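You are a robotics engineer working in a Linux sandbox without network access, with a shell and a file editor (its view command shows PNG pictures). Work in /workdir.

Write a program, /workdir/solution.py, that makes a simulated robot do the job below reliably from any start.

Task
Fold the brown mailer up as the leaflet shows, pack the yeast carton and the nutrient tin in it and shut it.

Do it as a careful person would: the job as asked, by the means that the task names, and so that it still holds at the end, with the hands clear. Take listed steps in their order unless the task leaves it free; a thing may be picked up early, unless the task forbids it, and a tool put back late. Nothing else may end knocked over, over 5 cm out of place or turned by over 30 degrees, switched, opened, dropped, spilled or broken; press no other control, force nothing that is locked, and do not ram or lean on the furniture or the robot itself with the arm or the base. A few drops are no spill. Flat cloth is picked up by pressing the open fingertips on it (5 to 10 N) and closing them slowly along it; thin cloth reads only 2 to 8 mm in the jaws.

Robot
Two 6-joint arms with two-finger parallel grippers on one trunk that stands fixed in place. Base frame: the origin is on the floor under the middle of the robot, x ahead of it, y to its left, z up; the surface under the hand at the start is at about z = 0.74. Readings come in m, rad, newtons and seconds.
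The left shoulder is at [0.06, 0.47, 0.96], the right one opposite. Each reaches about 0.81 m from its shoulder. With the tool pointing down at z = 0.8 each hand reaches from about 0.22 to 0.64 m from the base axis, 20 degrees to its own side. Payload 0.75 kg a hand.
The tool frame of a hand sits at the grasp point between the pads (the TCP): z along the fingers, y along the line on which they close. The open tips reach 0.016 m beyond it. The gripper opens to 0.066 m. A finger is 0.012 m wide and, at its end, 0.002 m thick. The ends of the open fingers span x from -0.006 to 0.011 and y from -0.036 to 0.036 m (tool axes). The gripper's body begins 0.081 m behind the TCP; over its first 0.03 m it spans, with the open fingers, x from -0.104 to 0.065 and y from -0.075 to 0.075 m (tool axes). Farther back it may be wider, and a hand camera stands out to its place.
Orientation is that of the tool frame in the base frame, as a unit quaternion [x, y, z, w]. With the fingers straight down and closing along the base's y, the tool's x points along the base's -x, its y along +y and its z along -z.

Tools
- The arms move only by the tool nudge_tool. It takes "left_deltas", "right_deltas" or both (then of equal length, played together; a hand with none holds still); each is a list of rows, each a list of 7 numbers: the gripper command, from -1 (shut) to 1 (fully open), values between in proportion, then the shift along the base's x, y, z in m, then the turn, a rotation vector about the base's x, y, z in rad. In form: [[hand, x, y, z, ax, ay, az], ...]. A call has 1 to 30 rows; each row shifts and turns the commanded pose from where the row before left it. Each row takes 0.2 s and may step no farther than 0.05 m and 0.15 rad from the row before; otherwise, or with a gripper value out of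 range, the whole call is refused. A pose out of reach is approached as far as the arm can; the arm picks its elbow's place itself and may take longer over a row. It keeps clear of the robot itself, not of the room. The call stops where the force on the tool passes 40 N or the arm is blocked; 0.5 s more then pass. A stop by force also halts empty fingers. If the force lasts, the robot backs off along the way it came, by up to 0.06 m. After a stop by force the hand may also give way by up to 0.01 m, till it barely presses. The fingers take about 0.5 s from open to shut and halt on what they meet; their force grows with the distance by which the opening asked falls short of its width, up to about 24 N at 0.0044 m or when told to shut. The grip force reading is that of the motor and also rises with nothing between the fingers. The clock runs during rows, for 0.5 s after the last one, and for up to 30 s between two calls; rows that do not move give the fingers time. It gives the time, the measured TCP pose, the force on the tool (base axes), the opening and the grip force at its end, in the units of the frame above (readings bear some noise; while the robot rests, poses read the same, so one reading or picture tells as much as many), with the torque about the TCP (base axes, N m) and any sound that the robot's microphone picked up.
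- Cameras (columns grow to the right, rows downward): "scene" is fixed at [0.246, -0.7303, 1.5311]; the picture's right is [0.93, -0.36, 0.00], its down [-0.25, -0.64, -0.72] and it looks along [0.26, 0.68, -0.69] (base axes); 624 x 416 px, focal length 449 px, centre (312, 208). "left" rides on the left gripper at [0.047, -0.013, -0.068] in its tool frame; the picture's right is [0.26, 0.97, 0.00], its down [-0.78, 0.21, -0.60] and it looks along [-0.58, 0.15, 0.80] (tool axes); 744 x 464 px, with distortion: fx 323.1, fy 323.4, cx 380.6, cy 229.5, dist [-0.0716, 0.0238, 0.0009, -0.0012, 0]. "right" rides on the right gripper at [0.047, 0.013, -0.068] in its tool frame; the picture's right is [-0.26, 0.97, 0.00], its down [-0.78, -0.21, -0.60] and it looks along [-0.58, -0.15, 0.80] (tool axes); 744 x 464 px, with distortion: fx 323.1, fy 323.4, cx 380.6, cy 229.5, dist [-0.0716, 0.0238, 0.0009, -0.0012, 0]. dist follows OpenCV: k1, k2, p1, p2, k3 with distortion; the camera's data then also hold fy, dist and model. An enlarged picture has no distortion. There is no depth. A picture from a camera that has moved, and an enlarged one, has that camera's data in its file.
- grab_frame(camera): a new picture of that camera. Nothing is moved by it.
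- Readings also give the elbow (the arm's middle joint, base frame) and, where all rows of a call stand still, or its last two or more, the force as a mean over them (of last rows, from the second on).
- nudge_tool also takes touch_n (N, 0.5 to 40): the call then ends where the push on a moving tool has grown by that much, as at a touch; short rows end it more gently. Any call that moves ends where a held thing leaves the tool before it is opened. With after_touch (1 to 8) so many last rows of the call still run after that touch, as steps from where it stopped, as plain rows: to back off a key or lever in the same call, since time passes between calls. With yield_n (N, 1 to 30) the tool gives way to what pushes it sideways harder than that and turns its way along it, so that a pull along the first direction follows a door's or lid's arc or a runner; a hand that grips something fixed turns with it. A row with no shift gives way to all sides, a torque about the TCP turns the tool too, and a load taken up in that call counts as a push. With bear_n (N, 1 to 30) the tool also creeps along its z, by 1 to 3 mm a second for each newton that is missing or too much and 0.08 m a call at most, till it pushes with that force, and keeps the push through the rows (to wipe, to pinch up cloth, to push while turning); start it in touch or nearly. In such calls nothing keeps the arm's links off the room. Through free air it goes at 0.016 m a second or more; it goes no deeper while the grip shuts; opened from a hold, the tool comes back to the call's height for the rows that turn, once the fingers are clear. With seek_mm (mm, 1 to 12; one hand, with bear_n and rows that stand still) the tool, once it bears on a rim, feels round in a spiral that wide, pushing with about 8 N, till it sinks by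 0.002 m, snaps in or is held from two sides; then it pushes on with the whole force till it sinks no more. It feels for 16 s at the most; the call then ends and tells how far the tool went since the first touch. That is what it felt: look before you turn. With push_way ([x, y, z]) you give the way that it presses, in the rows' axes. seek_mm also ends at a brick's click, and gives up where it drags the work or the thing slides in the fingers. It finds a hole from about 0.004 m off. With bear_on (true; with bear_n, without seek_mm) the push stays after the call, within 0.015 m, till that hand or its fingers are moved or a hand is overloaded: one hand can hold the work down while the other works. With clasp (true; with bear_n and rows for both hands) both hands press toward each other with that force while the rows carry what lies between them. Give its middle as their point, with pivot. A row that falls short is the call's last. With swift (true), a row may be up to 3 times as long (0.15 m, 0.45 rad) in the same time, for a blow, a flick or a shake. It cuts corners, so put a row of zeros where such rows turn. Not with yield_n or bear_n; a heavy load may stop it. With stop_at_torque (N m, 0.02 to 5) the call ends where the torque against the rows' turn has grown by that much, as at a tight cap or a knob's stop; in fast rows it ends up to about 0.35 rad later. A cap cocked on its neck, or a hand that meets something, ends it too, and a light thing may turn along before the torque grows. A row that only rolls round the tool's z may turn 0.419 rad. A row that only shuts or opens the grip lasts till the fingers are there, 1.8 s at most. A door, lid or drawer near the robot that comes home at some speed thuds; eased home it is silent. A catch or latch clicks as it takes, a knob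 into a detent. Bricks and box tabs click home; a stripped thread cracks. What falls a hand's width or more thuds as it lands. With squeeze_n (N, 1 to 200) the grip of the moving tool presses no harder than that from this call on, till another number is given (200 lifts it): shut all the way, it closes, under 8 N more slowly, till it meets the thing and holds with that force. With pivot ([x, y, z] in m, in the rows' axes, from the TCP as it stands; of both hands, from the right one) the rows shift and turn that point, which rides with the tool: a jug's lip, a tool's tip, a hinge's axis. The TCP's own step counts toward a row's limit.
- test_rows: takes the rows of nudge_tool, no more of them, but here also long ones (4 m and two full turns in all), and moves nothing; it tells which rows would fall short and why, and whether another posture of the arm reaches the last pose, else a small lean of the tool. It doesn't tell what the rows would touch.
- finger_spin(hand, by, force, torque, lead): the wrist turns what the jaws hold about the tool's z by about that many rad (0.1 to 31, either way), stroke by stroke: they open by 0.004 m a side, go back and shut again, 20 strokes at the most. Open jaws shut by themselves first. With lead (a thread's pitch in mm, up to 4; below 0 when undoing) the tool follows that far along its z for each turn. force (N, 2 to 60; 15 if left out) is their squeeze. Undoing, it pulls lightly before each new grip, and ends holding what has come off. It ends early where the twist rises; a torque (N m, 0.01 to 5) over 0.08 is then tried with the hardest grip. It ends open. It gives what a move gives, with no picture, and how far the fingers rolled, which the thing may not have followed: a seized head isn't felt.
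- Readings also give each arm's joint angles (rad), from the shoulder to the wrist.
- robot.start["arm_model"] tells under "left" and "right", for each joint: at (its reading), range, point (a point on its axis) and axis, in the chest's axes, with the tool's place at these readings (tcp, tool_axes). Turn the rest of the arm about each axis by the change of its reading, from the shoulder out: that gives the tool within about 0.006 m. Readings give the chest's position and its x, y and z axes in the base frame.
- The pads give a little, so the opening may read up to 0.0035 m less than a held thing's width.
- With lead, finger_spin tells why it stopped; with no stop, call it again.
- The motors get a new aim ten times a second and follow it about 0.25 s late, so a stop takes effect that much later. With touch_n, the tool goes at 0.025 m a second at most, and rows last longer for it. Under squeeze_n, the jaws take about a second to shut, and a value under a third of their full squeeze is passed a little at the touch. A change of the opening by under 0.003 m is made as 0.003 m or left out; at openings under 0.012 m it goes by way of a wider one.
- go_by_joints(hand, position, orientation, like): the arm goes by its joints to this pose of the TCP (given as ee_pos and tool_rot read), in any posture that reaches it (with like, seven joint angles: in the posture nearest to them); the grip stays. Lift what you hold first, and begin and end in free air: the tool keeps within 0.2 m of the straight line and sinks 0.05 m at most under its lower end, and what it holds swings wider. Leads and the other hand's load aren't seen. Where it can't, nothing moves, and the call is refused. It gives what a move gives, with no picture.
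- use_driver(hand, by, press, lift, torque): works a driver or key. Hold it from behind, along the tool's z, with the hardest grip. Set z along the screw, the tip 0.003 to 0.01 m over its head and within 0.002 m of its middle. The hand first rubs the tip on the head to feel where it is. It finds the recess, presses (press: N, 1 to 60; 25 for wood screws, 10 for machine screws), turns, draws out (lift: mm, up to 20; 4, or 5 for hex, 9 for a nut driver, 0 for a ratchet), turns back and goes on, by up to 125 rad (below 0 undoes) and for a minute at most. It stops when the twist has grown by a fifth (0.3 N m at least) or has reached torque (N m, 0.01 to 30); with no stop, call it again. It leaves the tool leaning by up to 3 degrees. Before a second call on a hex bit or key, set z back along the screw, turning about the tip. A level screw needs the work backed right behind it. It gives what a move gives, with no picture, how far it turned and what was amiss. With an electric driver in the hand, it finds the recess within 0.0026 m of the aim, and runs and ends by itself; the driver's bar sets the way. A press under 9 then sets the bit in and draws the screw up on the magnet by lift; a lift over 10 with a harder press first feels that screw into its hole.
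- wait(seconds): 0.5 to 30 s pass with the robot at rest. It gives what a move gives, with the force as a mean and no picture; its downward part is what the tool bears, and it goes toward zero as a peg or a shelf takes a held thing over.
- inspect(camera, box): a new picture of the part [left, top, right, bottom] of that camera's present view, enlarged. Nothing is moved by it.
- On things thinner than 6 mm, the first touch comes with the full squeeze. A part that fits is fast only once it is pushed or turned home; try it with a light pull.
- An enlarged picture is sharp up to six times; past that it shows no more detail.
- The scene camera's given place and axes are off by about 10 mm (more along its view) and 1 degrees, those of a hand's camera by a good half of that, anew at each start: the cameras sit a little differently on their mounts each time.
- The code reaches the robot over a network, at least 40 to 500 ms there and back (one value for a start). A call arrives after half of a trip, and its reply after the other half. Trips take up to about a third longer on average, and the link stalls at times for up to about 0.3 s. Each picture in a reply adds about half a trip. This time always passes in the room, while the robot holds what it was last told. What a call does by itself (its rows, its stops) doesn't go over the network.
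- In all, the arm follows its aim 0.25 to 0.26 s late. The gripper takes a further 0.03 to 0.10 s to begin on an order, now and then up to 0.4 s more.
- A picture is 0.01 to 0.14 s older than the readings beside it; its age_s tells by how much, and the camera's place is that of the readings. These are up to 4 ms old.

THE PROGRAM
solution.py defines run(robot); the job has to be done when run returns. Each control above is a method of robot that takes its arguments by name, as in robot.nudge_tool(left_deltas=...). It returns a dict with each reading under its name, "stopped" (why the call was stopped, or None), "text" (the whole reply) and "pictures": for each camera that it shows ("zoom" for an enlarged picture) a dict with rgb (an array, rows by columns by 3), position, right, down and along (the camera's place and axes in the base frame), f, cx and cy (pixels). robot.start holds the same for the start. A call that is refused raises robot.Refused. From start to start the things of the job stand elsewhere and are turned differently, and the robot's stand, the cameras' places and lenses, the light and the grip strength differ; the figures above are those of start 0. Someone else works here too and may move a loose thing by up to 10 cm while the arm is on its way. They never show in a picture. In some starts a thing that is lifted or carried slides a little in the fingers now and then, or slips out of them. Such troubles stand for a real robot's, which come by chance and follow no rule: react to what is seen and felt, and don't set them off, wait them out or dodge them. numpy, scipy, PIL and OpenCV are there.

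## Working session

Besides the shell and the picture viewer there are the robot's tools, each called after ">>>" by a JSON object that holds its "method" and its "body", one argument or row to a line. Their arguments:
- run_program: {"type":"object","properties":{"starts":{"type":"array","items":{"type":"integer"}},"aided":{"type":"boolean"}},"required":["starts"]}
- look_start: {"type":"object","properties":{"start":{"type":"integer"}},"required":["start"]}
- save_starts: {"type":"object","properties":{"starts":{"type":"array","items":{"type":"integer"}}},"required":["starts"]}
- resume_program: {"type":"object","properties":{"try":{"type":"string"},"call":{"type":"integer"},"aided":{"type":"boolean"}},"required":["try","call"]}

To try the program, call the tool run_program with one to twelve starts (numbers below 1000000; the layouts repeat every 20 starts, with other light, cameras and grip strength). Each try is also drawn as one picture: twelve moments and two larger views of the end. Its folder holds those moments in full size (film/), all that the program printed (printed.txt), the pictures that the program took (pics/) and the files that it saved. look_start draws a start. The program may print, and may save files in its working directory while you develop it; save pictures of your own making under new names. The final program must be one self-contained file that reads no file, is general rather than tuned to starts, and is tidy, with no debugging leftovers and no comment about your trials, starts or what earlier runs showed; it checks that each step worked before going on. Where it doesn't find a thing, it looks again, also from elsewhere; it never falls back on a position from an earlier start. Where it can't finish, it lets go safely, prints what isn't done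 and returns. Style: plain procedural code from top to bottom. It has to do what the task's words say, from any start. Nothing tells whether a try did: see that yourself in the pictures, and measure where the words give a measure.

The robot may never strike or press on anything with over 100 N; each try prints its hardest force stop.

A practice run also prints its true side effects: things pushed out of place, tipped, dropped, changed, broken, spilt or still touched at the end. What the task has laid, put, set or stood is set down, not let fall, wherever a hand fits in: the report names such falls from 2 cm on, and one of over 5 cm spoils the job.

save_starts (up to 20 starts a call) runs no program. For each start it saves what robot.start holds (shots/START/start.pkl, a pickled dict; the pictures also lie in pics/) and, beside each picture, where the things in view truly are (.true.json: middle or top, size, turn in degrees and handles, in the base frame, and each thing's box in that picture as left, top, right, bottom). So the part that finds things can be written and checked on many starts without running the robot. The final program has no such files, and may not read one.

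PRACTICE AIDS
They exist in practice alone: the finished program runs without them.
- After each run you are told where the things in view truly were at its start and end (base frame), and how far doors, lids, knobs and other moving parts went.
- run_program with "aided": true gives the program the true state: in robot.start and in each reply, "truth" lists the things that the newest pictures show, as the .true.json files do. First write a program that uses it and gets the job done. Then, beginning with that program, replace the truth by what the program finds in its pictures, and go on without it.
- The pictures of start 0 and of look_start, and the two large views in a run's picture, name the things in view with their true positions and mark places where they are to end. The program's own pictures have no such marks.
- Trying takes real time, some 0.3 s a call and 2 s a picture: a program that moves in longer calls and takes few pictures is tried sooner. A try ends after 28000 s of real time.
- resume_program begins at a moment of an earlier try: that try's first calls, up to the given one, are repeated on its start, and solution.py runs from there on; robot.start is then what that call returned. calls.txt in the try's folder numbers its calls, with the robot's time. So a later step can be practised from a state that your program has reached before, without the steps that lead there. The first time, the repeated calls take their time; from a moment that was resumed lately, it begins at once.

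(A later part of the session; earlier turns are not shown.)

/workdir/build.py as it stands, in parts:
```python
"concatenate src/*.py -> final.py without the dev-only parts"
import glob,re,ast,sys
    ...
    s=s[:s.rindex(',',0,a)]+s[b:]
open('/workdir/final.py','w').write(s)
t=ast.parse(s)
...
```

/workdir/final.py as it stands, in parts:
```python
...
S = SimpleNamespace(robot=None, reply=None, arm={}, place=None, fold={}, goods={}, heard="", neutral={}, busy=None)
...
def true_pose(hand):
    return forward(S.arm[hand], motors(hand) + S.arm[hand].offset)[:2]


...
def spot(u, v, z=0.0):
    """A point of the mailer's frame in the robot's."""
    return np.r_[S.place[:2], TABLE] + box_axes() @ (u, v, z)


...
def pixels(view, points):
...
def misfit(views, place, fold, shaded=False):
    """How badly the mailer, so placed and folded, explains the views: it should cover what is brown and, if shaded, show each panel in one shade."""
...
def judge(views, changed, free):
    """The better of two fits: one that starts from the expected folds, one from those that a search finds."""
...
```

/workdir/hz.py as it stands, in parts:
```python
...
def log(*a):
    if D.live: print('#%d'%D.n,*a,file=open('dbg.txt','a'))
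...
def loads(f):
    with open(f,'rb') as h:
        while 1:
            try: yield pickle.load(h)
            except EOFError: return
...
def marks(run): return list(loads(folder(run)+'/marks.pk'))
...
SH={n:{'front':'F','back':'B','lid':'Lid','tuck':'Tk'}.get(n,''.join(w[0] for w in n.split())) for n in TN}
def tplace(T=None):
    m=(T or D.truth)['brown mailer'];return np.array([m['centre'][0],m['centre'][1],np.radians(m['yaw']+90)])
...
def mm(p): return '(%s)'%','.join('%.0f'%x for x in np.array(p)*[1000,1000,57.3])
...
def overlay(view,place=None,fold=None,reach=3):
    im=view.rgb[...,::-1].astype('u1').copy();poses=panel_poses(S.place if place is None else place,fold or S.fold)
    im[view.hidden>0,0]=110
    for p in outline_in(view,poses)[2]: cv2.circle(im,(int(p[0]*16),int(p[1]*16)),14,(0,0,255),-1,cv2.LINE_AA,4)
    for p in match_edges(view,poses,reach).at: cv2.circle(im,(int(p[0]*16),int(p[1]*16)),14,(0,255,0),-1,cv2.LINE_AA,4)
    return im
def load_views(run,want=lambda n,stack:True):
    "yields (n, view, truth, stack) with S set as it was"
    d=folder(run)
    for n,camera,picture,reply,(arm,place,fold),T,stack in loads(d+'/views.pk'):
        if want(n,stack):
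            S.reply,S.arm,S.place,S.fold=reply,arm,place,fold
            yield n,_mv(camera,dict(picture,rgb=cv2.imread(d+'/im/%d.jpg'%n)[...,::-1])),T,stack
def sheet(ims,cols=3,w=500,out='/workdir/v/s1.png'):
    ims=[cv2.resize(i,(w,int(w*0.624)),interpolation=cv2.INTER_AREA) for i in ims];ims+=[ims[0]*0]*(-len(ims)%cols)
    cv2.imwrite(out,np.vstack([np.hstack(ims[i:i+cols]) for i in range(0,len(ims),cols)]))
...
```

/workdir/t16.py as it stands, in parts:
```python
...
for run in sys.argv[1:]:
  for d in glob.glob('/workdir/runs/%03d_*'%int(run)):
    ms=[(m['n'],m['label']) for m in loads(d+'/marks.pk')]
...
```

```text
truly, at the start (base frame, m): brown mailer middle [0.3, 0.035, 0.741], turned -92.0 degrees; yeast carton middle [0.483, 0.269, 0.749], turned -31.0 degrees; brown mailer inside top [0.304, 0.035, 0.743], turned -92.0 degrees; nutrient tin middle [0.393, -0.273, 0.749], turned 162.0 degrees; brown mailer right back ear middle [0.385, -0.086, 0.741], turned to 0.0 degrees (shut 90.0, open 0.0); brown mailer right inner wall middle [0.292, -0.156, 0.741], turned to 0.0 degrees (shut 90.0, open 0.0); brown mailer right wall top middle [0.293, -0.123, 0.741], turned to 0.0 degrees (shut 90.0, open 0.0); brown mailer right outer wall middle [0.294, -0.089, 0.741], turned to 0.0 degrees (shut 90.0, open 0.0); brown mailer left back ear middle [0.395, 0.148, 0.741], turned to 0.0 degrees (shut 90.0, open 0.0); brown mailer right lid wing middle [0.479, -0.077, 0.741], turned to 0.0 degrees (shut 90.0, open 0.0); brown mailer left inner wall middle [0.307, 0.226, 0.741], turned to 0.0 degrees (shut 90.0, open 0.0); brown mailer left wall top middle [0.306, 0.193, 0.741], turned to 0.0 degrees (shut 90.0, open 0.0); brown mailer left lid wing middle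 [0.487, 0.132, 0.741], turned to 0.0 degrees (shut 90.0, open 0.0); brown mailer left outer wall middle [0.305, 0.159, 0.741], turned to 0.0 degrees (shut 90.0, open 0.0); brown mailer back wall middle [0.392, 0.031, 0.741], turned to -0.0 degrees (shut 90.0, open 0.0); brown mailer right front ear middle [0.204, -0.078, 0.741], turned to -0.0 degrees (shut 90.0, open 0.0)
truly, at the end (base frame, m): brown mailer right wall top middle [0.347, 0.002, 0.802], turned to 93.2 degrees (shut 90.0, open 0.0); brown mailer left wall top middle [0.355, 0.183, 0.802], turned to 93.8 degrees (shut 90.0, open 0.0); brown mailer right outer wall middle [0.347, -0.001, 0.772], turned to 89.6 degrees (shut 90.0, open 0.0); brown mailer left outer wall middle [0.355, 0.186, 0.772], turned to 89.6 degrees (shut 90.0, open 0.0); brown mailer right lid wing middle [0.348, 0.011, 0.778], turned to 91.6 degrees (shut 90.0, open 0.0); brown mailer left lid wing middle [0.355, 0.174, 0.778], turned to 91.1 degrees (shut 90.0, open 0.0); brown mailer right inner wall middle [0.347, 0.006, 0.772], turned to 86.2 degrees (shut 90.0, open 0.0); brown mailer left inner wall middle [0.355, 0.179, 0.772], turned to 85.6 degrees (shut 90.0, open 0.0); brown mailer lid middle [0.352, 0.093, 0.8], turned to 91.2 degrees (shut 90.0, open 0.0); brown mailer front wall middle [0.289, 0.095, 0.772], turned to 89.3 degrees (shut 90.0, open 0.0); brown mailer tuck flap middle [0.292, 0.095, 0.771], turned to 88.4 degrees (shut 90.0, open 0.0); brown mailer back wall middle [0.412, 0.09, 0.772], turned to 91.0 degrees (shut 90.0, open 0.0); mailer leaflet middle [0.648, -0.354, 0.873], turned -86.0 degrees
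truly, parts that move: brown mailer right back ear turns from 90 (shut) to 0 (open) degrees: 0 at the start, -6.7 to 146.1 on the way, 89.6 at the end; brown mailer right inner wall turns from 90 (shut) to 0 (open) degrees: 0 at the start, 0 to 109.7 on the way, 86.2 at the end; brown mailer right wall top turns from 90 (shut) to 0 (open) degrees: 0 at the start, -0.2 to 99.3 on the way, 93.2 at the end; brown mailer right outer wall turns from 90 (shut) to 0 (open) degrees: 0 at the start, -0.3 to 90.5 on the way, 89.6 at the end; brown mailer left back ear turns from 90 (shut) to 0 (open) degrees: 0 at the start, -0.7 to 146.6 on the way, 89.6 at the end; brown mailer right lid wing turns from 90 (shut) to 0 (open) degrees: 0 at the start, -0.2 to 159.2 on the way, 91.6 at the end; brown mailer left inner wall turns from 90 (shut) to 0 (open) degrees: 0 at the start, 0 to 109.7 on the way, 85.6 at the end; brown mailer left wall top turns from 90 (shut) to 0 (open) degrees: 0 at the start, 0 to 99 on the way, 93.8 at the end
Drawing back, as the yeast carton is not in the hand.
The mailer is folded, packed and shut.

start 116: the program ran to its end; ended at 1419 s after 624 calls; force stops 0; side effects: none; picture: runs/063_start116/film.png
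truly, at the start (base frame, m): brown mailer middle [0.328, -0.085, 0.741], turned -74.0 degrees; yeast carton middle [0.287, 0.336, 0.749], turned -42.0 degrees; brown mailer inside top [0.332, -0.083, 0.743], turned -74.0 degrees; nutrient tin middle [0.215, -0.342, 0.749], turned -116.0 degrees; brown mailer right wall top middle [0.37, -0.237, 0.741], turned to 0.0 degrees (shut 90.0, open 0.0); brown mailer right inner wall middle [0.379, -0.269, 0.741], turned to 0.0 degrees (shut 90.0, open 0.0); brown mailer right outer wall middle [0.361, -0.204, 0.741], turned to 0.0 degrees (shut 90.0, open 0.0); brown mailer left back ear middle [0.384, 0.053, 0.741], turned to 0.0 degrees (shut 90.0, open 0.0); brown mailer left wall top middle [0.285, 0.068, 0.741], turned to 0.0 degrees (shut 90.0, open 0.0); brown mailer right back ear middle [0.447, -0.173, 0.741], turned to 0.0 degrees (shut 90.0, open 0.0); brown mailer left outer wall middle [0.295, 0.035, 0.741], turned to 0.0 degrees (shut 90.0, open 0.0); brown mailer right front ear middle [0.272, -0.222, 0.741], turned to -0.0 degrees (shut 90.0, open 0.0); brown mailer left inner wall middle [0.276, 0.1, 0.741], turned to 0.0 degrees (shut 90.0, open 0.0); brown mailer left lid wing middle [0.477, 0.066, 0.741], turned to 0.0 degrees (shut 90.0, open 0.0); brown mailer back wall middle [0.417, -0.06, 0.741], turned to -0.0 degrees (shut 90.0, open 0.0); brown mailer left front ear middle [0.209, 0.004, 0.741], turned to -0.0 degrees (shut 90.0, open 0.0)
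truly, at the end (base frame, m): brown mailer right wall top middle [0.349, 0.004, 0.802], turned to 93.5 degrees (shut 90.0, open 0.0); brown mailer left wall top middle [0.35, 0.184, 0.802], turned to 94.2 degrees (shut 90.0, open 0.0); brown mailer right outer wall middle [0.349, 0.0, 0.772], turned to 89.6 degrees (shut 90.0, open 0.0); brown mailer right lid wing middle [0.349, 0.012, 0.778], turned to 89.9 degrees (shut 90.0, open 0.0); brown mailer left outer wall middle [0.35, 0.187, 0.772], turned to 89.6 degrees (shut 90.0, open 0.0); brown mailer left lid wing middle [0.35, 0.176, 0.778], turned to 90.3 degrees (shut 90.0, open 0.0); brown mailer right inner wall middle [0.349, 0.007, 0.772], turned to 85.9 degrees (shut 90.0, open 0.0); brown mailer left inner wall middle [0.35, 0.18, 0.772], turned to 85.2 degrees (shut 90.0, open 0.0); brown mailer lid middle [0.35, 0.094, 0.8], turned to 91.0 degrees (shut 90.0, open 0.0); brown mailer front wall middle [0.287, 0.094, 0.772], turned to 89.2 degrees (shut 90.0, open 0.0); brown mailer tuck flap middle [0.29, 0.094, 0.771], turned to 88.6 degrees (shut 90.0, open 0.0); brown mailer back wall middle [0.41, 0.094, 0.772], turned to 91.2 degrees (shut 90.0, open 0.0)
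truly, parts that move: brown mailer right wall top turns from 90 (shut) to 0 (open) degrees: 0 at the start, -0.2 to 99.3 on the way, 93.5 at the end; brown mailer right inner wall turns from 90 (shut) to 0 (open) degrees: 0 at the start, 0 to 109.4 on the way, 85.9 at the end; brown mailer right outer wall turns from 90 (shut) to 0 (open) degrees: 0 at the start, -0.7 to 90.5 on the way, 89.6 at the end; brown mailer left back ear turns from 90 (shut) to 0 (open) degrees: 0 at the start, -0.9 to 143.7 on the way, 89.6 at the end; brown mailer left wall top turns from 90 (shut) to 0 (open) degrees: 0 at the start, 0 to 98.9 on the way, 94.2 at the end; brown mailer right back ear turns from 90 (shut) to 0 (open) degrees: 0 at the start, -4.8 to 145.3 on the way, 89.6 at the end; brown mailer left outer wall turns from 90 (shut) to 0 (open) degrees: 0 at the start, 0 to 90.4 on the way, 89.6 at the end; brown mailer right front ear turns from 90 (shut) to 0 (open) degrees: -0 at the start, -26.1 to 149.9 on the way, 89.5 at the end
Drawing back, as the yeast carton is not in the hand.
The mailer is folded, packed and shut.
```

View /workdir/runs/063_start102/film.png

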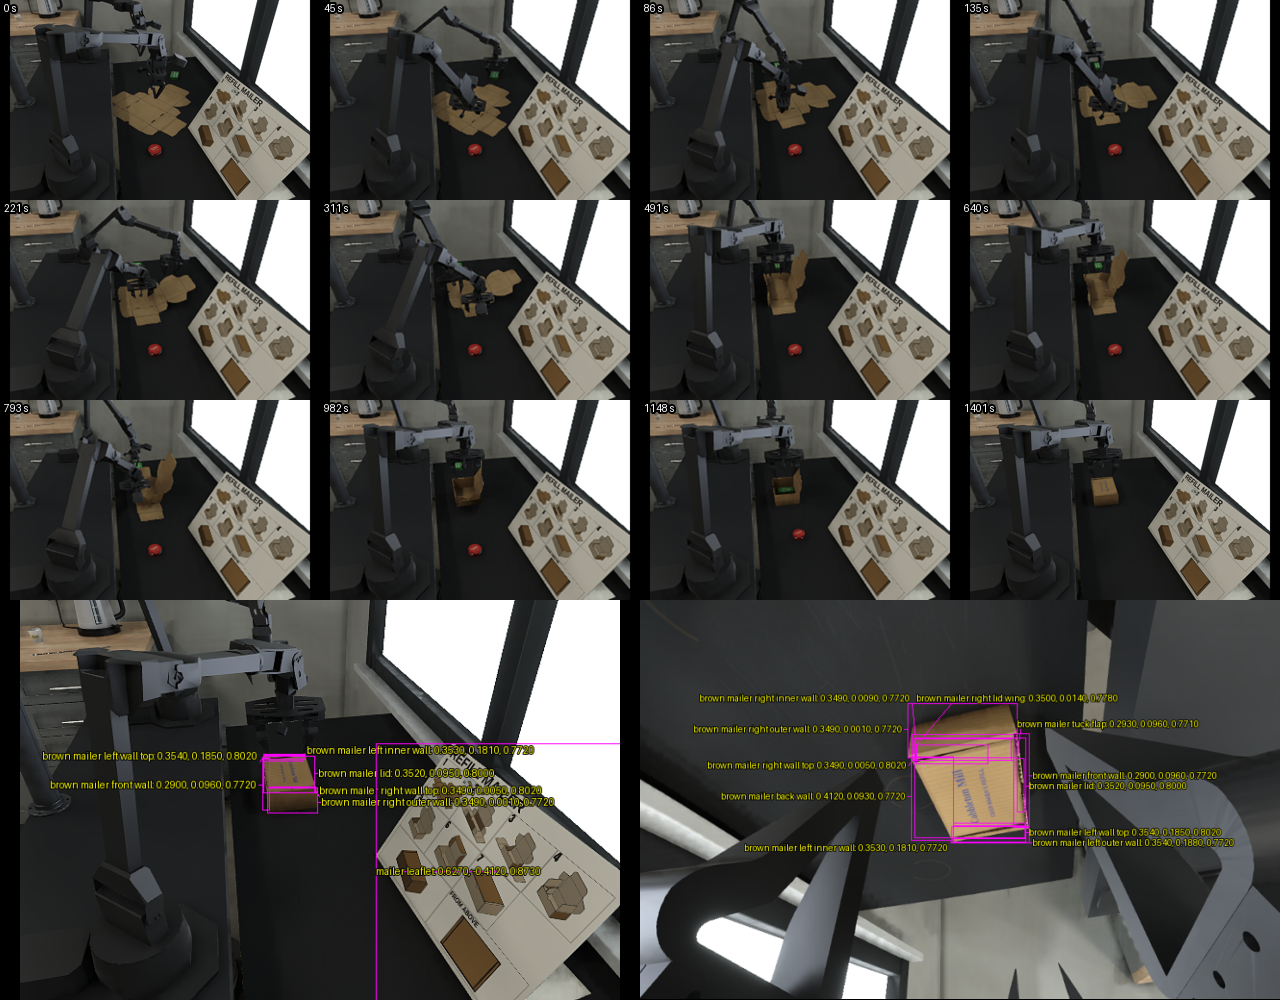

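```bash
cd /workdir && cp final.py final_063.py && cp -r src src_bak6 && ls runs/063_start102 runs/063_start102/film; ls runs/063_start102/pics | wc -l; ls runs/063_start102/pics | head -4; head -c 700 runs/063_start102/calls.txt; grep -n -i "stop" runs/063_start102/calls.txt | cut -c1-220
```

```text
runs/063_start102:
calls.txt
film
film.png
pics
printed.txt
solution.py

runs/063_start102/film:
00_0s.png
01_45s.png
02_86s.png
03_135s.png
04_221s.png
05_311s.png
06_491s.png
07_640s.png
08_793s.png
09_982s.png
10_1148s.png
11_1401s.png
300
000_left.json
000_left.png
000_right.json
000_right.png
1 1.9 s go_by_joints
2 3.4 s go_by_joints
3 5.0 s nudge_tool
4 5.1 s grab_frame
5 5.4 s grab_frame
6 5.6 s grab_frame
7 8.6 s nudge_tool
8 8.7 s grab_frame
9 8.9 s grab_frame
10 12.1 s nudge_tool
11 12.4 s grab_frame
12 12.6 s grab_frame
13 17.2 s nudge_tool
14 17.3 s grab_frame
15 17.5 s grab_frame
16 20.9 s nudge_tool
17 21.1 s grab_frame
18 21.2 s grab_frame
19 24.4 s nudge_tool
20 24.5 s grab_frame
21 24.7 s grab_frame
22 27.5 s nudge_tool
23 27.6 s grab_frame
24 27.8 s grab_frame
25 31.5 s grab_frame
26 34.5 s nudge_tool
27 34.6 s grab_frame
28 39.5 s nudge_tool
29 40.5 s nudge_tool
30 40.6 s grab_frame
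31 42.2 s nudge_tool
32 43.3 s nudge_tool
33 45.1 s nudge_tool
34 46.2 s nudge_tool
```

```bash
cd /workdir && for s in 101 102 103 104 107 109 112 114 115 116; do echo $s $(grep go_by runs/063_start$s/calls.txt | awk '{printf "%s(%ss) ",$1,$2}'); done; ls runs/063_start102/pics | grep png | sed -n '1,400p' | tr '\n' ' ' | sed 's/.png//g' | cut -c1-600; cat > ends.py <<'E'
"ends.py RUN: last two film moments of each start"
import sys,glob,cv2,numpy as np
ims=[]
for d in sorted(glob.glob('/workdir/runs/%03d_*'%int(sys.argv[1]))):
    im=cv2.imread(d+'/film.png');f=cv2.imread(sorted(glob.glob(d+'/film/*.png'))[-1])
    h,w=f.shape[:2];f=cv2.resize(f[int(h*.25):,int(w*.33):int(w*.83)],(296,296),interpolation=cv2.INTER_AREA)
    cv2.putText(f,d.split('start')[1],(5,20),0,.7,(0,255,255),2);ims.append(f)
ims+=[ims[0]*0]*(-len(ims)%5)
cv2.imwrite('/workdir/v/s1.png',np.vstack([np.hstack(ims[i:i+5]) for i in range(0,len(ims),5)]))
E
python3 ends.py 63
```

```text
101 1(2.4s) 2(4.2s) 378(915.4s) 380(920.7s) 440(1082.9s) 442(1085.8s)
102 1(1.9s) 2(3.4s) 270(517.6s) 272(519.3s) 294(551.9s) 296(553.6s) 320(587.8s) 322(589.5s) 464(898.9s) 466(903.4s) 535(1055.6s) 537(1057.7s)
103 1(1.6s) 2(3.3s) 381(801.0s) 383(805.6s) 476(1019.8s) 478(1022.0s)
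104 1(1.8s) 2(3.4s) 403(865.8s) 405(870.5s) 475(1040.8s) 477(1043.0s)
107 1(1.8s) 2(3.6s) 386(829.5s) 388(834.3s) 453(988.6s) 455(991.0s)
109 1(2.0s) 2(3.8s) 376(871.6s) 378(876.8s) 440(1036.7s) 442(1039.3s) 595(1376.7s) 597(1381.5s)
112 1(1.6s) 2(3.5s)
114 1(1.9s) 2(3.5s) 433(880.4s) 435(884.9s) 504(1041.1s) 506(1043.4s)
115 1(1.8s) 2(3.6s) 408(924.9s) 410(929.9s) 475(1091.8s) 477(1094.3s)
116 1(2.2s) 2(3.8s) 373(858.7s) 375(863.7s)
000_left 000_right 000_scene 005_left 006_right 007_scene 009_left 010_right 013_left 014_right 017_left 018_right 020_left 021_right 024_left 025_right 027_left 028_right 029_scene 031_left 035_left 057_left 058_scene 060_right 063_left 070_left 071_right 073_left 080_left 081_right 084_left 085_right 086_scene 088_left 089_right 092_left 093_right 095_left 096_right 099_left 100_right 102_left 103_right 105_left 107_right 109_right 122_left 139_left 140_right 142_right 150_left 163_left 164_right 166_left 175_left 176_right 178_right 183_left 197_left 198_right 201_right 218_left 219_right 2
```

View /workdir/v/s1.png

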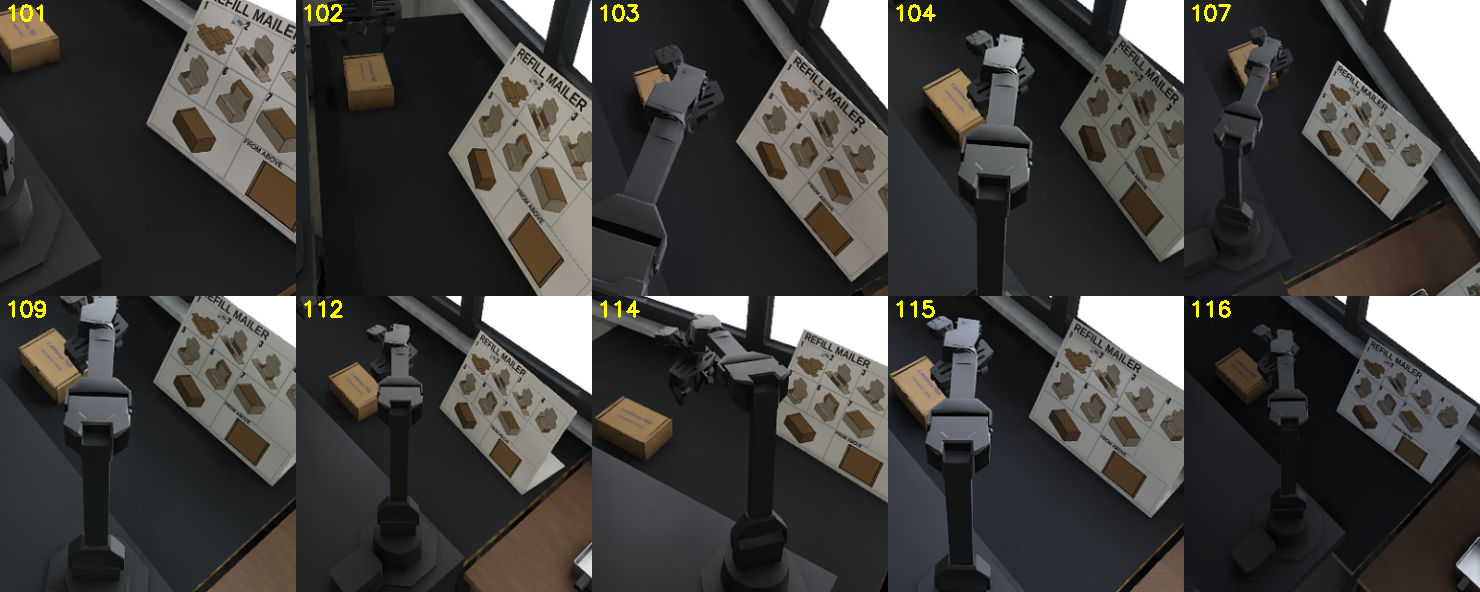

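```bash
cd /workdir && sed -n '250,275p;280,296p' runs/063_start102/calls.txt | awk '{printf "%s:%s:%s ",$1,$2,substr($4,1,2)}'; echo; ls runs/063_start102/pics | grep png | sed 's/.png//g' | awk -F_ '$1>250 && $1<345' | tr '\n' ' '; cat t16.py; python3 t16.py 62
```

```text
250:487.6:nu 251:487.7:gr 252:489.9:nu 253:491.0:nu 254:493.2:nu 255:495.7:nu 256:496.9:nu 257:497.0:gr 258:498.8:nu 259:499.9:nu 260:502.9:nu 261:504.7:nu 262:506.3:nu 263:507.8:nu 264:509.4:nu 265:511.2:nu 266:512.9:nu 267:514.3:nu 268:515.9:nu 269:516.7:nu 270:517.6:go 271:518.4:nu 272:519.3:go 273:520.9:nu 274:521.0:gr 275:521.3:gr 280:531.5:nu 281:532.5:nu 282:532.6:gr 283:534.4:nu 284:537.2:nu 285:539.1:nu 286:540.7:nu 287:542.1:nu 288:543.8:nu 289:545.6:nu 290:547.3:nu 291:548.7:nu 292:550.2:nu 293:551.0:nu 294:551.9:go 295:552.7:nu 296:553.6:go 
254_left 255_right 257_right 261_left 268_left 275_left 276_right 279_left 287_left 288_right 290_left 297_right 315_left 316_right 318_left 323_right 340_left 341_right 343_left "largest force reading per step and hand"
from hz import *
W={}
for run in sys.argv[1:]:
  for d in glob.glob('/workdir/runs/%03d_*'%int(run)):
    ms=[(m['n'],m['label']) for m in loads(d+'/marks.pk')]
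    for n,arms,r,moved,place in loads(d+'/log.pk'):
        lab=[l for k,l in ms if k<n][-1:] or ['']
        for h in HANDS:
            k=(lab[0],h[0]);W.setdefault(k,{});W[k][d]=max(W[k].get(d,0),np.linalg.norm(r[h+'_force']))
for k,v in W.items():
    if max(v.values())>29: print(*k,sorted(round(x) for x in v.values()))
clear_away nutrient tin r [19, 23, 23, 25, 25, 28, 29, 30]
break_back l [28, 28, 29, 29, 30, 31, 31, 31]
break_back r [27, 27, 28, 29, 29, 31, 34, 34]
break_front l [32, 32, 33, 34, 34, 34, 36, 36]
break_front r [27, 27, 29, 29, 29, 29, 31, 32]
raise_front l [28, 28, 29, 29, 29, 30, 31, 33]
raise_front r [25, 26, 26, 26, 27, 27, 28, 29]
raise_back l [26, 26, 27, 28, 28, 28, 31, 32]
fold_ear left back r [26, 28, 29, 30, 30, 30, 32, 33]
fold_ear right back l [28, 29, 31, 32, 33, 35, 35, 37]
fold_ear right front l [27, 29, 29, 30, 32, 32, 33, 33]
fold_ear left front r [25, 25, 26, 26, 29, 30, 30, 31]
seat left l [21, 23, 25, 26, 26, 26, 27, 32]
seat right r [26, 26, 27, 27, 27, 28, 33]
pack nutrient tin r [25, 26, 26, 28, 29, 30, 31]
square_wing right l [24, 27, 29, 29, 30, 31, 32]
square_wing right r [25, 26, 27, 28, 29, 30, 31]
square_tuck r [23, 26, 27, 27, 28, 28, 29]
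```

```bash
cd /workdir && cat > t22.py <<'E'
"t22.py RUN label hand: force readings per call in that step"
from hz import *
run,label,h=sys.argv[1:4]
for d in sorted(glob.glob('/workdir/runs/%03d_*'%int(run))):
    ms=[(m['n'],m['label']) for m in loads(d+'/marks.pk')];out=[]
    for n,arms,r,moved,place in loads(d+'/log.pk'):
        lab=[l for k,l in ms if k<n][-1:] or ['']
        if lab[0]==label and arms[h]['goal']['load'][2]<-3: out.append('%.0f>%.0f'%(-arms[h]['goal']['load'][2],np.linalg.norm(r[h+'_force'])));sag=arms[h]['sag']
    print(d[-7:],*out[:12],(sag*1000).round()[1:3])
E
python3 t22.py 62 break_front left; python3 t22.py 62 "fold_ear right back" left | cut -c1-70;  python3 t22.py 62 break_back right | cut -c1-90
```

```text
start25 10>22 14>27 14>30 13>34 [-15.  -5.]
start26 10>22 14>27 14>30 13>34 [-17.  -6.]
start30 10>22 14>24 14>30 13>32 [-20.  -7.]
start33 10>22 14>34 14>28 13>36 [-15.  -6.]
start37 10>22 14>20 14>28 13>34 [-20.  -7.]
start38 10>23 14>27 14>32 13>36 [ -5. -16.]
start39 10>20 14>23 14>25 13>33 [-19.  -5.]
start40 10>21 14>26 14>30 13>32 [-18.  -6.]
start25 15>32 15>34 15>33 15>33 15>33 15>34 15>33 15>37 15>37 15>34 15
start26 15>34 15>34 15>33 15>34 15>33 15>35 15>34 15>34 15>31 15>31 15
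start30 15>32 15>30 15>29 15>30 15>28 15>28 15>32 15>32 15>31 15>29 15
start33 15>34 15>32 15>32 15>32 15>32 15>34 15>35 15>32 15>31 15>32 15
start37 15>21 15>20 15>20 15>20 15>20 15>20 15>25 15>26 15>28 15>27 15
start38 15>27 15>28 15>27 15>27 15>27 15>29 15>29 15>27 15>28 15>28 15
start39 15>29 15>33 15>32 15>30 15>30 15>29 15>27 15>27 15>29 15>29 15
start40 15>31 15>31 15>31 15>29 15>29 15>31 15>31 15>30 15>31 15>31 15
start25 13>24 13>26 13>26 13>26 13>25 13>25 13>25 13>24 13>25 13>23 13>29 13>31 [-26.  -2.
start26 13>25 13>25 13>24 13>24 13>24 13>24 13>24 13>23 13>24 13>24 13>24 13>22 [-25.   1.
start30 13>23 13>24 13>24 13>25 13>23 13>24 13>25 13>25 13>24 13>24 13>24 13>27 [-24.  -8.
start33 13>26 13>25 13>25 13>25 13>25 13>25 13>25 13>25 13>27 13>23 13>23 13>24 [-25.  -4.
start37 13>23 13>24 13>24 13>25 13>24 13>24 13>24 13>23 13>24 13>23 13>25 13>22 [-20. -10.
start38 13>26 13>25 13>26 13>26 13>25 13>24 13>27 13>25 13>24 13>27 13>27 13>26 [-23.  -5.
start39 13>20 13>20 13>20 13>20 13>21 13>20 13>21 13>21 13>21 13>22 13>19 13>24 [-21. -13.
start40 13>18 13>18 13>19 13>18 13>17 13>18 13>18 13>18 13>18 13>18 13>24 13>20 [-25.  -3.
```

```bash
cd /workdir && cat > t23.py <<'E'
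"jumps of things between views"
from hz import *
for d in sorted(glob.glob('runs/05[5-9]_*')+glob.glob('runs/06*')+glob.glob('runs/07*')):
    if len(sys.argv)>1 and int(d[5:8])!=int(sys.argv[1]): continue
    if not os.path.exists(d+'/views.pk'): continue
    last={};handled={};out=[]
    for n,camera,picture,reply,(arm,place,fold),T,stack in loads(d+'/views.pk'):
        for name in ('yeast carton','nutrient tin','brown mailer'):
            if name not in T or T[name]['n']!=n: continue
            p=np.array(T[name]['centre'][:2])
            if name in last and np.linalg.norm(p-last[name])>(0.02 if 'mailer' in name else 0.004) and not handled.get(name): out.append('%s#%d %s %s'%(name[-6:],n,((p-last[name])*1000).round(),stack[-3]))
            last[name]=p;handled[name]=False
        if 'take' in stack: handled['yeast carton' if camera=='left' else 'nutrient tin']=True
        if 'slide_blank' in stack or 'drag_tray' in stack: handled['brown mailer']=True
    out=[o for o in out if 'mailer' in o or int(o.split('#')[1].split()[0])<450]
    if out: print(d[5:],*out[:4],sep=' | ')
E
python3 t23.py
```

```text
055_start21 | mailer#56 [ 57. 148.] examine | mailer#134 [50. 53.] examine | mailer#190 [-44. -45.] examine | mailer#219 [-4. 68.] examine
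055_start22 | mailer#50 [ -1. 104.] examine | mailer#131 [49. 55.] examine | mailer#143 [ 52. 107.] examine | mailer#146 [-50.  13.] examine
055_start23 | mailer#66 [ 51. -43.] examine | mailer#144 [55. 51.] examine | mailer#156 [ 54. 104.] examine | mailer#159 [-48.  15.] examine
055_start24 | mailer#70 [-3. 58.] examine | mailer#174 [47. 52.] examine | mailer#188 [ 53. 104.] examine | mailer#191 [-48.  14.] examine
055_start26 | mailer#65 [  8. 145.] examine | mailer#112 [10. 24.] examine | mailer#160 [49. 57.] examine | mailer#219 [-41. -46.] examine
055_start27 | mailer#52 [45. 40.] examine | mailer#133 [50. 51.] examine | mailer#192 [-37. -40.] examine | mailer#228 [ 2. 72.] examine
055_start36 | mailer#52 [ -3. 137.] examine | mailer#134 [47. 50.] examine | mailer#199 [-38. -39.] examine | mailer#233 [ 1. 73.] examine
056_start22 | mailer#55 [  0. 115.] examine | mailer#130 [59. 64.] examine
056_start23 | mailer#73 [ 57. -47.] examine | mailer#148 [58. 56.] examine
056_start24 | mailer#56 [-4. 64.] examine | mailer#140 [55. 58.] examine
056_start26 | mailer#59 [  9. 162.] examine | mailer#134 [53. 56.] examine
056_start31 | mailer#142 [55. 59.] examine
057_start22 | mailer#379 [ 10. -48.] examine | mailer#427 [-11. -39.] examine | mailer#470 [-30. -55.] examine | mailer#531 [ -4. -28.] examine
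057_start23 | mailer#406 [  3. -37.] examine | mailer#452 [ -9. -38.] examine
057_start26 | mailer#414 [22.  9.] lock_side
057_start29 | mailer#366 [  9. -43.] examine
057_start36 | mailer#392 [22.  7.] lock_side
058_start28 | mailer#400 [-96.  19.] examine
061_start33 | mailer#844 [ 23. -14.] square_wing | mailer#868 [23. -7.] square_wing | mailer#898 [ 15. -20.] square_wing
061_start37 | mailer#631 [ 15. 153.] examine | mailer#634 [-48.  -4.] examine | mailer#637 [85. -8.] examine
061_start38 | mailer#521 [  3. -22.] examine
061_start39 | mailer#583 [ 13. -60.] examine
061_start40 | mailer#787 [ -9. -27.] examine | mailer#841 [  34. -159.] examine | mailer#844 [-49.  -5.] examine | mailer#847 [85. 25.] examine
```

```bash
cd /workdir && for d in runs/057_start36 runs/061_* runs/062_*; do grep -A40 "== lower_lid" $d/dbg.txt | grep EXAM | cut -c1-110 | sed "s/^/${d:5} /"; done; df -h /workdir | tail -1; awk 'length>120' final.py | wc -l;  awk 'length>130' final.py | wc -l; nproc; python3 -m black --version; python3 -m yapf --version; python3 -m autopep8 --version
```

```text
057_start36 #782 EXAM Lid=89 F=89 B=88 n377/0.61 e(-0,-0,-1) | true  @(353,89,-2)
061_start32 #743 EXAM Lid=88 F=89 B=88 n365/0.57 e(1,-7,-0) | true rw=91 @(349,79,3)
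061_start34 #744 EXAM Lid=87 F=89 B=88 n347/0.57 e(2,3,1) | true  @(354,73,1)
062_start25 #719 EXAM Lid=88 F=89 B=88 n373/0.77 e(6,3,-1) | true  @(346,90,0)
062_start26 #697 EXAM Lid=88 F=89 B=88 n352/0.73 e(-5,-3,-1) | true  @(354,86,2)
062_start30 #633 EXAM Lid=88 F=89 B=88 n488/0.81 e(-3,-3,-1) | true  @(356,90,-2)
062_start37 #692 EXAM Lid=88 F=89 B=88 n368/0.75 e(-6,5,1) | true  @(364,87,-2)
062_start38 #659 EXAM Lid=88 F=89 B=88 n456/0.77 e(-3,9,1) | true  @(354,84,-5)
062_start39 #730 EXAM F=89 B=88 Lid=2 n496/0.81 e(-3,1,-0) | true  @(362,86,-1)
062_start39 #766 EXAM Lid=88 F=89 B=88 n359/0.74 e(-4,1,-0) | true Lid=90 Tk=90 @(361,89,-1)
062_start40 #674 EXAM Lid=3 F=89 B=88 n518/0.82 e(2,3,0) | true  @(342,62,0)
062_start40 #686 EXAM F=89 B=88 Lid=3 n508/0.82 e(2,3,0) | true  @(356,88,-1)
062_start40 #714 EXAM Lid=88 F=89 B=88 n381/0.80 e(0,3,1) | true  @(354,89,0)
/dev/vda        252G  6.2G   75G   8% /
67
35
2
python3.13: No module named black
python3.13: No module named yapf
python3.13: No module named autopep8
```

```bash
cd /workdir && python3 - <<'E'
import re,glob
s=open('final.py').read()
fs=sorted(glob.glob('src/*.py'))
heads=[re.search(r'\n\n# -{20,} .*\n',open(f).read()).group(0) for f in fs[1:]]
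cuts=[0]+[s.index(h) for h in heads]+[len(s)]
for f,a,b in zip(fs,cuts,cuts[1:]): open(f,'w').write(s[a:b])
b=open('build.py').read()
i,j=b.index('def sub'),b.index("open('/workdir/final.py'")
open('build.py','w').write(b[:i]+b[j:])
E
python3 build.py; cmp final.py final_063.py; awk 'length>120 {print FILENAME":"FNR": "length}' src/*.py | tr '\n' ' ' | sed 's/src\///g;s/\.py//g'
```

```text
unused drag_tray start
unused patches_in count
1584 lines; longest 186
a_motion:127: 134 a_motion:149: 123 a_motion:200: 122 b_model:34: 131 b_model:40: 126 b_model:80: 131 c_vision:24: 125 c_vision:50: 139 c_vision:53: 129 c_vision:73: 134 c_vision:97: 134 c_vision:116: 145 c_vision:123: 130 c_vision:149: 132 c_vision:153: 149 c_vision:182: 138 c_vision:184: 130 d_prepare:6: 128 d_prepare:10: 123 d_prepare:22: 137 d_prepare:48: 124 d_prepare:60: 144 d_prepare:72: 146 d_prepare:78: 121 d_prepare:84: 129 d_prepare:95: 130 d_prepare:110: 126 e_fold:56: 121 e_fold:66: 164 e_fold:75: 127 e_fold:77: 123 e_fold:93: 139 e_fold:128: 140 e_fold:135: 160 e_fold:144: 124 e_fold:190: 129 e_fold:200: 147 e_fold:202: 142 e_fold:212: 143 e_fold:214: 134 e_fold:267: 130 e_fold:282: 121 e_fold:284: 127 e_fold:298: 126 e_fold:322: 186 e_fold:326: 138 e_fold:328: 132 e_fold:338: 131 e_fold:342: 122 e_fold:357: 132 e_fold:365: 137 e_fold:371: 134 e_fold:373: 129 e_fold:394: 130 e_fold:395: 138 f_lid:24: 145 f_lid:46: 155 f_lid:67: 124 f_lid:73: 127 f_lid:74: 157 f_lid:83: 147 f_lid:88: 134 f_lid:89: 130 f_lid:95: 158 g_goods:5: 121 g_goods:8: 143 g_goods:10: 124 g_goods:24: 123 g_goods:46: 148 g_goods:75: 136 g_goods:100: 135 g_goods:104: 124 g_goods:107: 143 h_job:80: 141 h_job:119: 152 Traceback (most recent call last):
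  File "<stdin>", line 4, in <module>
AttributeError: 'NoneType' object has no attribute 'group'
```

```bash
cd /workdir && python3 - <<'E'
import re,glob
s=open('final.py').read()
fs=sorted(glob.glob('src/*.py'))
heads=['\n\n'+open(f).read().lstrip('\n').split('\n')[0] for f in fs[1:]]
cuts=[0]+[s.index(h) for h in heads]+[len(s)]
for f,a,b in zip(fs,cuts,cuts[1:]): open(f,'w').write(s[a:b])
b=open('build.py').read()
i,j=b.index('def sub'),b.index("open('/workdir/final.py'")
open('build.py','w').write(b[:i]+b[j:])
E
python3 build.py; cmp final.py final_063.py && echo same
cat > t24.py <<'E'
from hz import *
for run,N in (('62.25',719),('62.26',697),('62.30',633),('62.37',692),('62.38',659),('62.39',766),('62.40',714),('61.32',743),('61.34',744)):
    vs=[]
    for n,v,T,st in load_views(run,lambda n,st:n in(N-1,N)): vs.append(v)
    out=[]
    for ch in ({},{'back':91,'left wing':90,'right wing':90,'lid':91,'tuck':89},{'back':91,'left wing':90,'right wing':90,'lid':78}):
        S.fold={**S.fold,**ch};f=judge(vs,['lid'],['lid']);out.append('%.1f n%d/%.2f %s'%(f.fold['lid'],f.count,f.share,mm(f.place-tplace(T))))
    print(run,*out,sep=' | ')
E
python3 t24.py
```

```text
unused drag_tray start
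unused patches_in count
1584 lines; longest 186
same
62.25 | 87.5 n371/0.77 (6,3,-0) | 84.4 n446/0.84 (7,3,-0) | 84.2 n438/0.83 (7,3,-0)
62.26 | 90.2 n318/0.71 (-5,-3,-1) | 84.7 n448/0.79 (-3,-3,-1) | 84.1 n440/0.78 (-3,-3,-1)
62.30 | 87.6 n491/0.82 (-3,-3,-1) | 84.4 n474/0.84 (-3,-2,-1) | 84.6 n476/0.84 (-3,-2,-1)
62.37 | 87.9 n368/0.75 (-6,5,1) | 84.4 n431/0.81 (-4,5,1) | 84.5 n433/0.82 (-4,5,1)
62.38 | 87.4 n460/0.77 (-3,9,1) | 84.5 n472/0.84 (-3,9,1) | 84.3 n468/0.83 (-3,9,1)
62.39 | 87.7 n361/0.74 (-4,1,-0) | 84.6 n461/0.84 (-3,1,-0) | 84.1 n452/0.84 (-3,1,-0)
62.40 | 88.0 n371/0.77 (0,3,1) | 84.7 n439/0.77 (2,3,0) | 84.5 n434/0.77 (2,3,0)
61.32 | 87.8 n365/0.66 (1,-7,-0) | 85.2 n499/0.95 (1,-7,-0) | 85.0 n499/0.95 (1,-7,-0)
61.34 | 87.1 n378/0.70 (0,2,0) | 85.0 n441/0.82 (2,3,0) | 84.7 n446/0.82 (2,3,1)
```

```bash
cd /workdir && cat > t25.py <<'E'
from hz import *
run,N='62.25',719
vs=[v for n,v,T,st in load_views(run,lambda n,st:n in(N-1,N))]
S.fold.update({'back':91,'left wing':90,'right wing':90,'lid':91,'tuck':89})
print({SH[k]:round(v) for k,v in S.fold.items()})
f=judge(vs,['lid'],['lid'])
print([(a,round(misfit(vs,f.place,{**S.fold,'lid':a}))) for a in range(76,100,3)])
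ims=[]
for fold in (f.fold,S.fold):
  for v in vs:
    c=pixels(v,spot(0,0,0.03)).astype(int);ims.append(overlay(v,f.place,fold)[max(0,c[1]-105):c[1]+105,c[0]-168:c[0]+168])
sheet(ims,2,640)
E
python3 t25.py
```

```text
{'F': 89, 'B': 91, 'Lid': 91, 'Tk': 89, 'lfe': 90, 'lbe': 90, 'lw': 90, 'lo': 90, 'lt': 93, 'li': 87, 'rfe': 90, 'rbe': 90, 'rw': 90, 'ro': 90, 'rt': 93, 'ri': 87}
[(76, 781), (79, 747), (82, 752), (85, 773), (88, 778), (91, 778), (94, 778), (97, 778)]
```

View /workdir/v/s1.png

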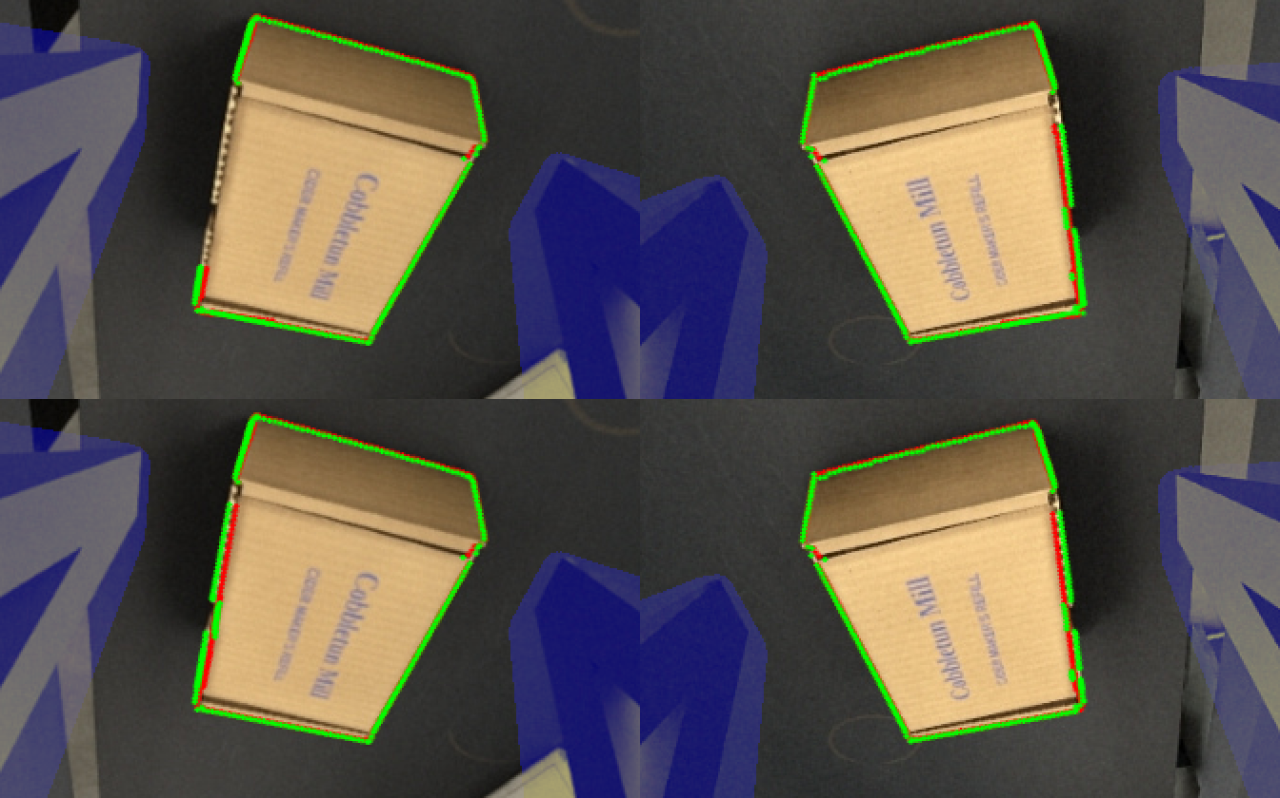

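```bash
cd /workdir && cat > t26.py <<'E'
from hz import *
for d in sorted(glob.glob('/workdir/runs/%03d_*'%int(sys.argv[1]))):
    M=list(loads(d+'/marks.pk'));ms=[(m['n'],m['label']) for m in M];out=[];S.arm=M[-1]['S']['arm']
    for n,arms,r,moved,place in loads(d+'/log.pk'):
        lab=[l for k,l in ms if k<n][-1:] or ['']
        g=arms['left']['goal']
        if lab[0] in('lower_lid','press_lid') and g['load'][2]<-5.5 and 'left' in moved:
            S.reply=r;out.append('%.0fN dz%.1f F%.0f'%(-g['load'][2],1000*(true_pose('left')[0][2]-g['p'][2]),r['left_force'][2]))
    print(d[-7:],*out,sep=' | ')
E
python3 t26.py 62; grep -A30 "== lower_lid" runs/062_start39/dbg.txt | tail -14 | cut -c1-150
```

```text
start25 | 6N dz-3.9 F8 | 7N dz-2.6 F12
start26 | 6N dz-4.0 F7 | 7N dz-4.2 F11
start30 | 6N dz-5.1 F5 | 7N dz-3.6 F9
start33
start37 | 6N dz-4.4 F7 | 7N dz-3.0 F12
start38 | 6N dz-4.1 F8 | 7N dz-2.8 F15
start39 | 6N dz1.0 F7 | 7N dz-2.0 F5
start40 | 6N dz-5.0 F7 | 7N dz-3.8 F12
#716 == lower_lid t=1365
#718  glance F=88 n15/0.25 e(-3,1,-0) d(0,0,0) |  @(348,87,-3)
#730 EXAM F=89 B=88 Lid=2 n496/0.81 e(-3,1,-0) | true  @(362,86,-1)
#746    shut_lid:93 l[-11 19 124]g47/3 Lid=38 Tk=112 @(362,88,-2)
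#747 STOP stopped in row 7 (left hand): the held thing left the tool; the commanded pose is now the measured one
#749    shut_lid:93 l[-19 19 108]g45/2 Lid=49 Tk=116 @(362,88,-2)
#751    shut_lid:93 l[-19 18 97]g45/3 Lid=54 Tk=124 @(362,88,-2)
#753    shut_lid:93 l[-25 19 87]g50/4 Lid=61 Tk=117 @(362,88,-2)
#756    shut_lid:95 l[-51 20 60]g64/0 Lid=87 Tk=93 @(361,88,-1)
#759 posts
#766 EXAM Lid=88 F=89 B=88 n359/0.74 e(-4,1,-0) | true Lid=90 Tk=90 @(361,89,-1)
#766 == end t=1455
```

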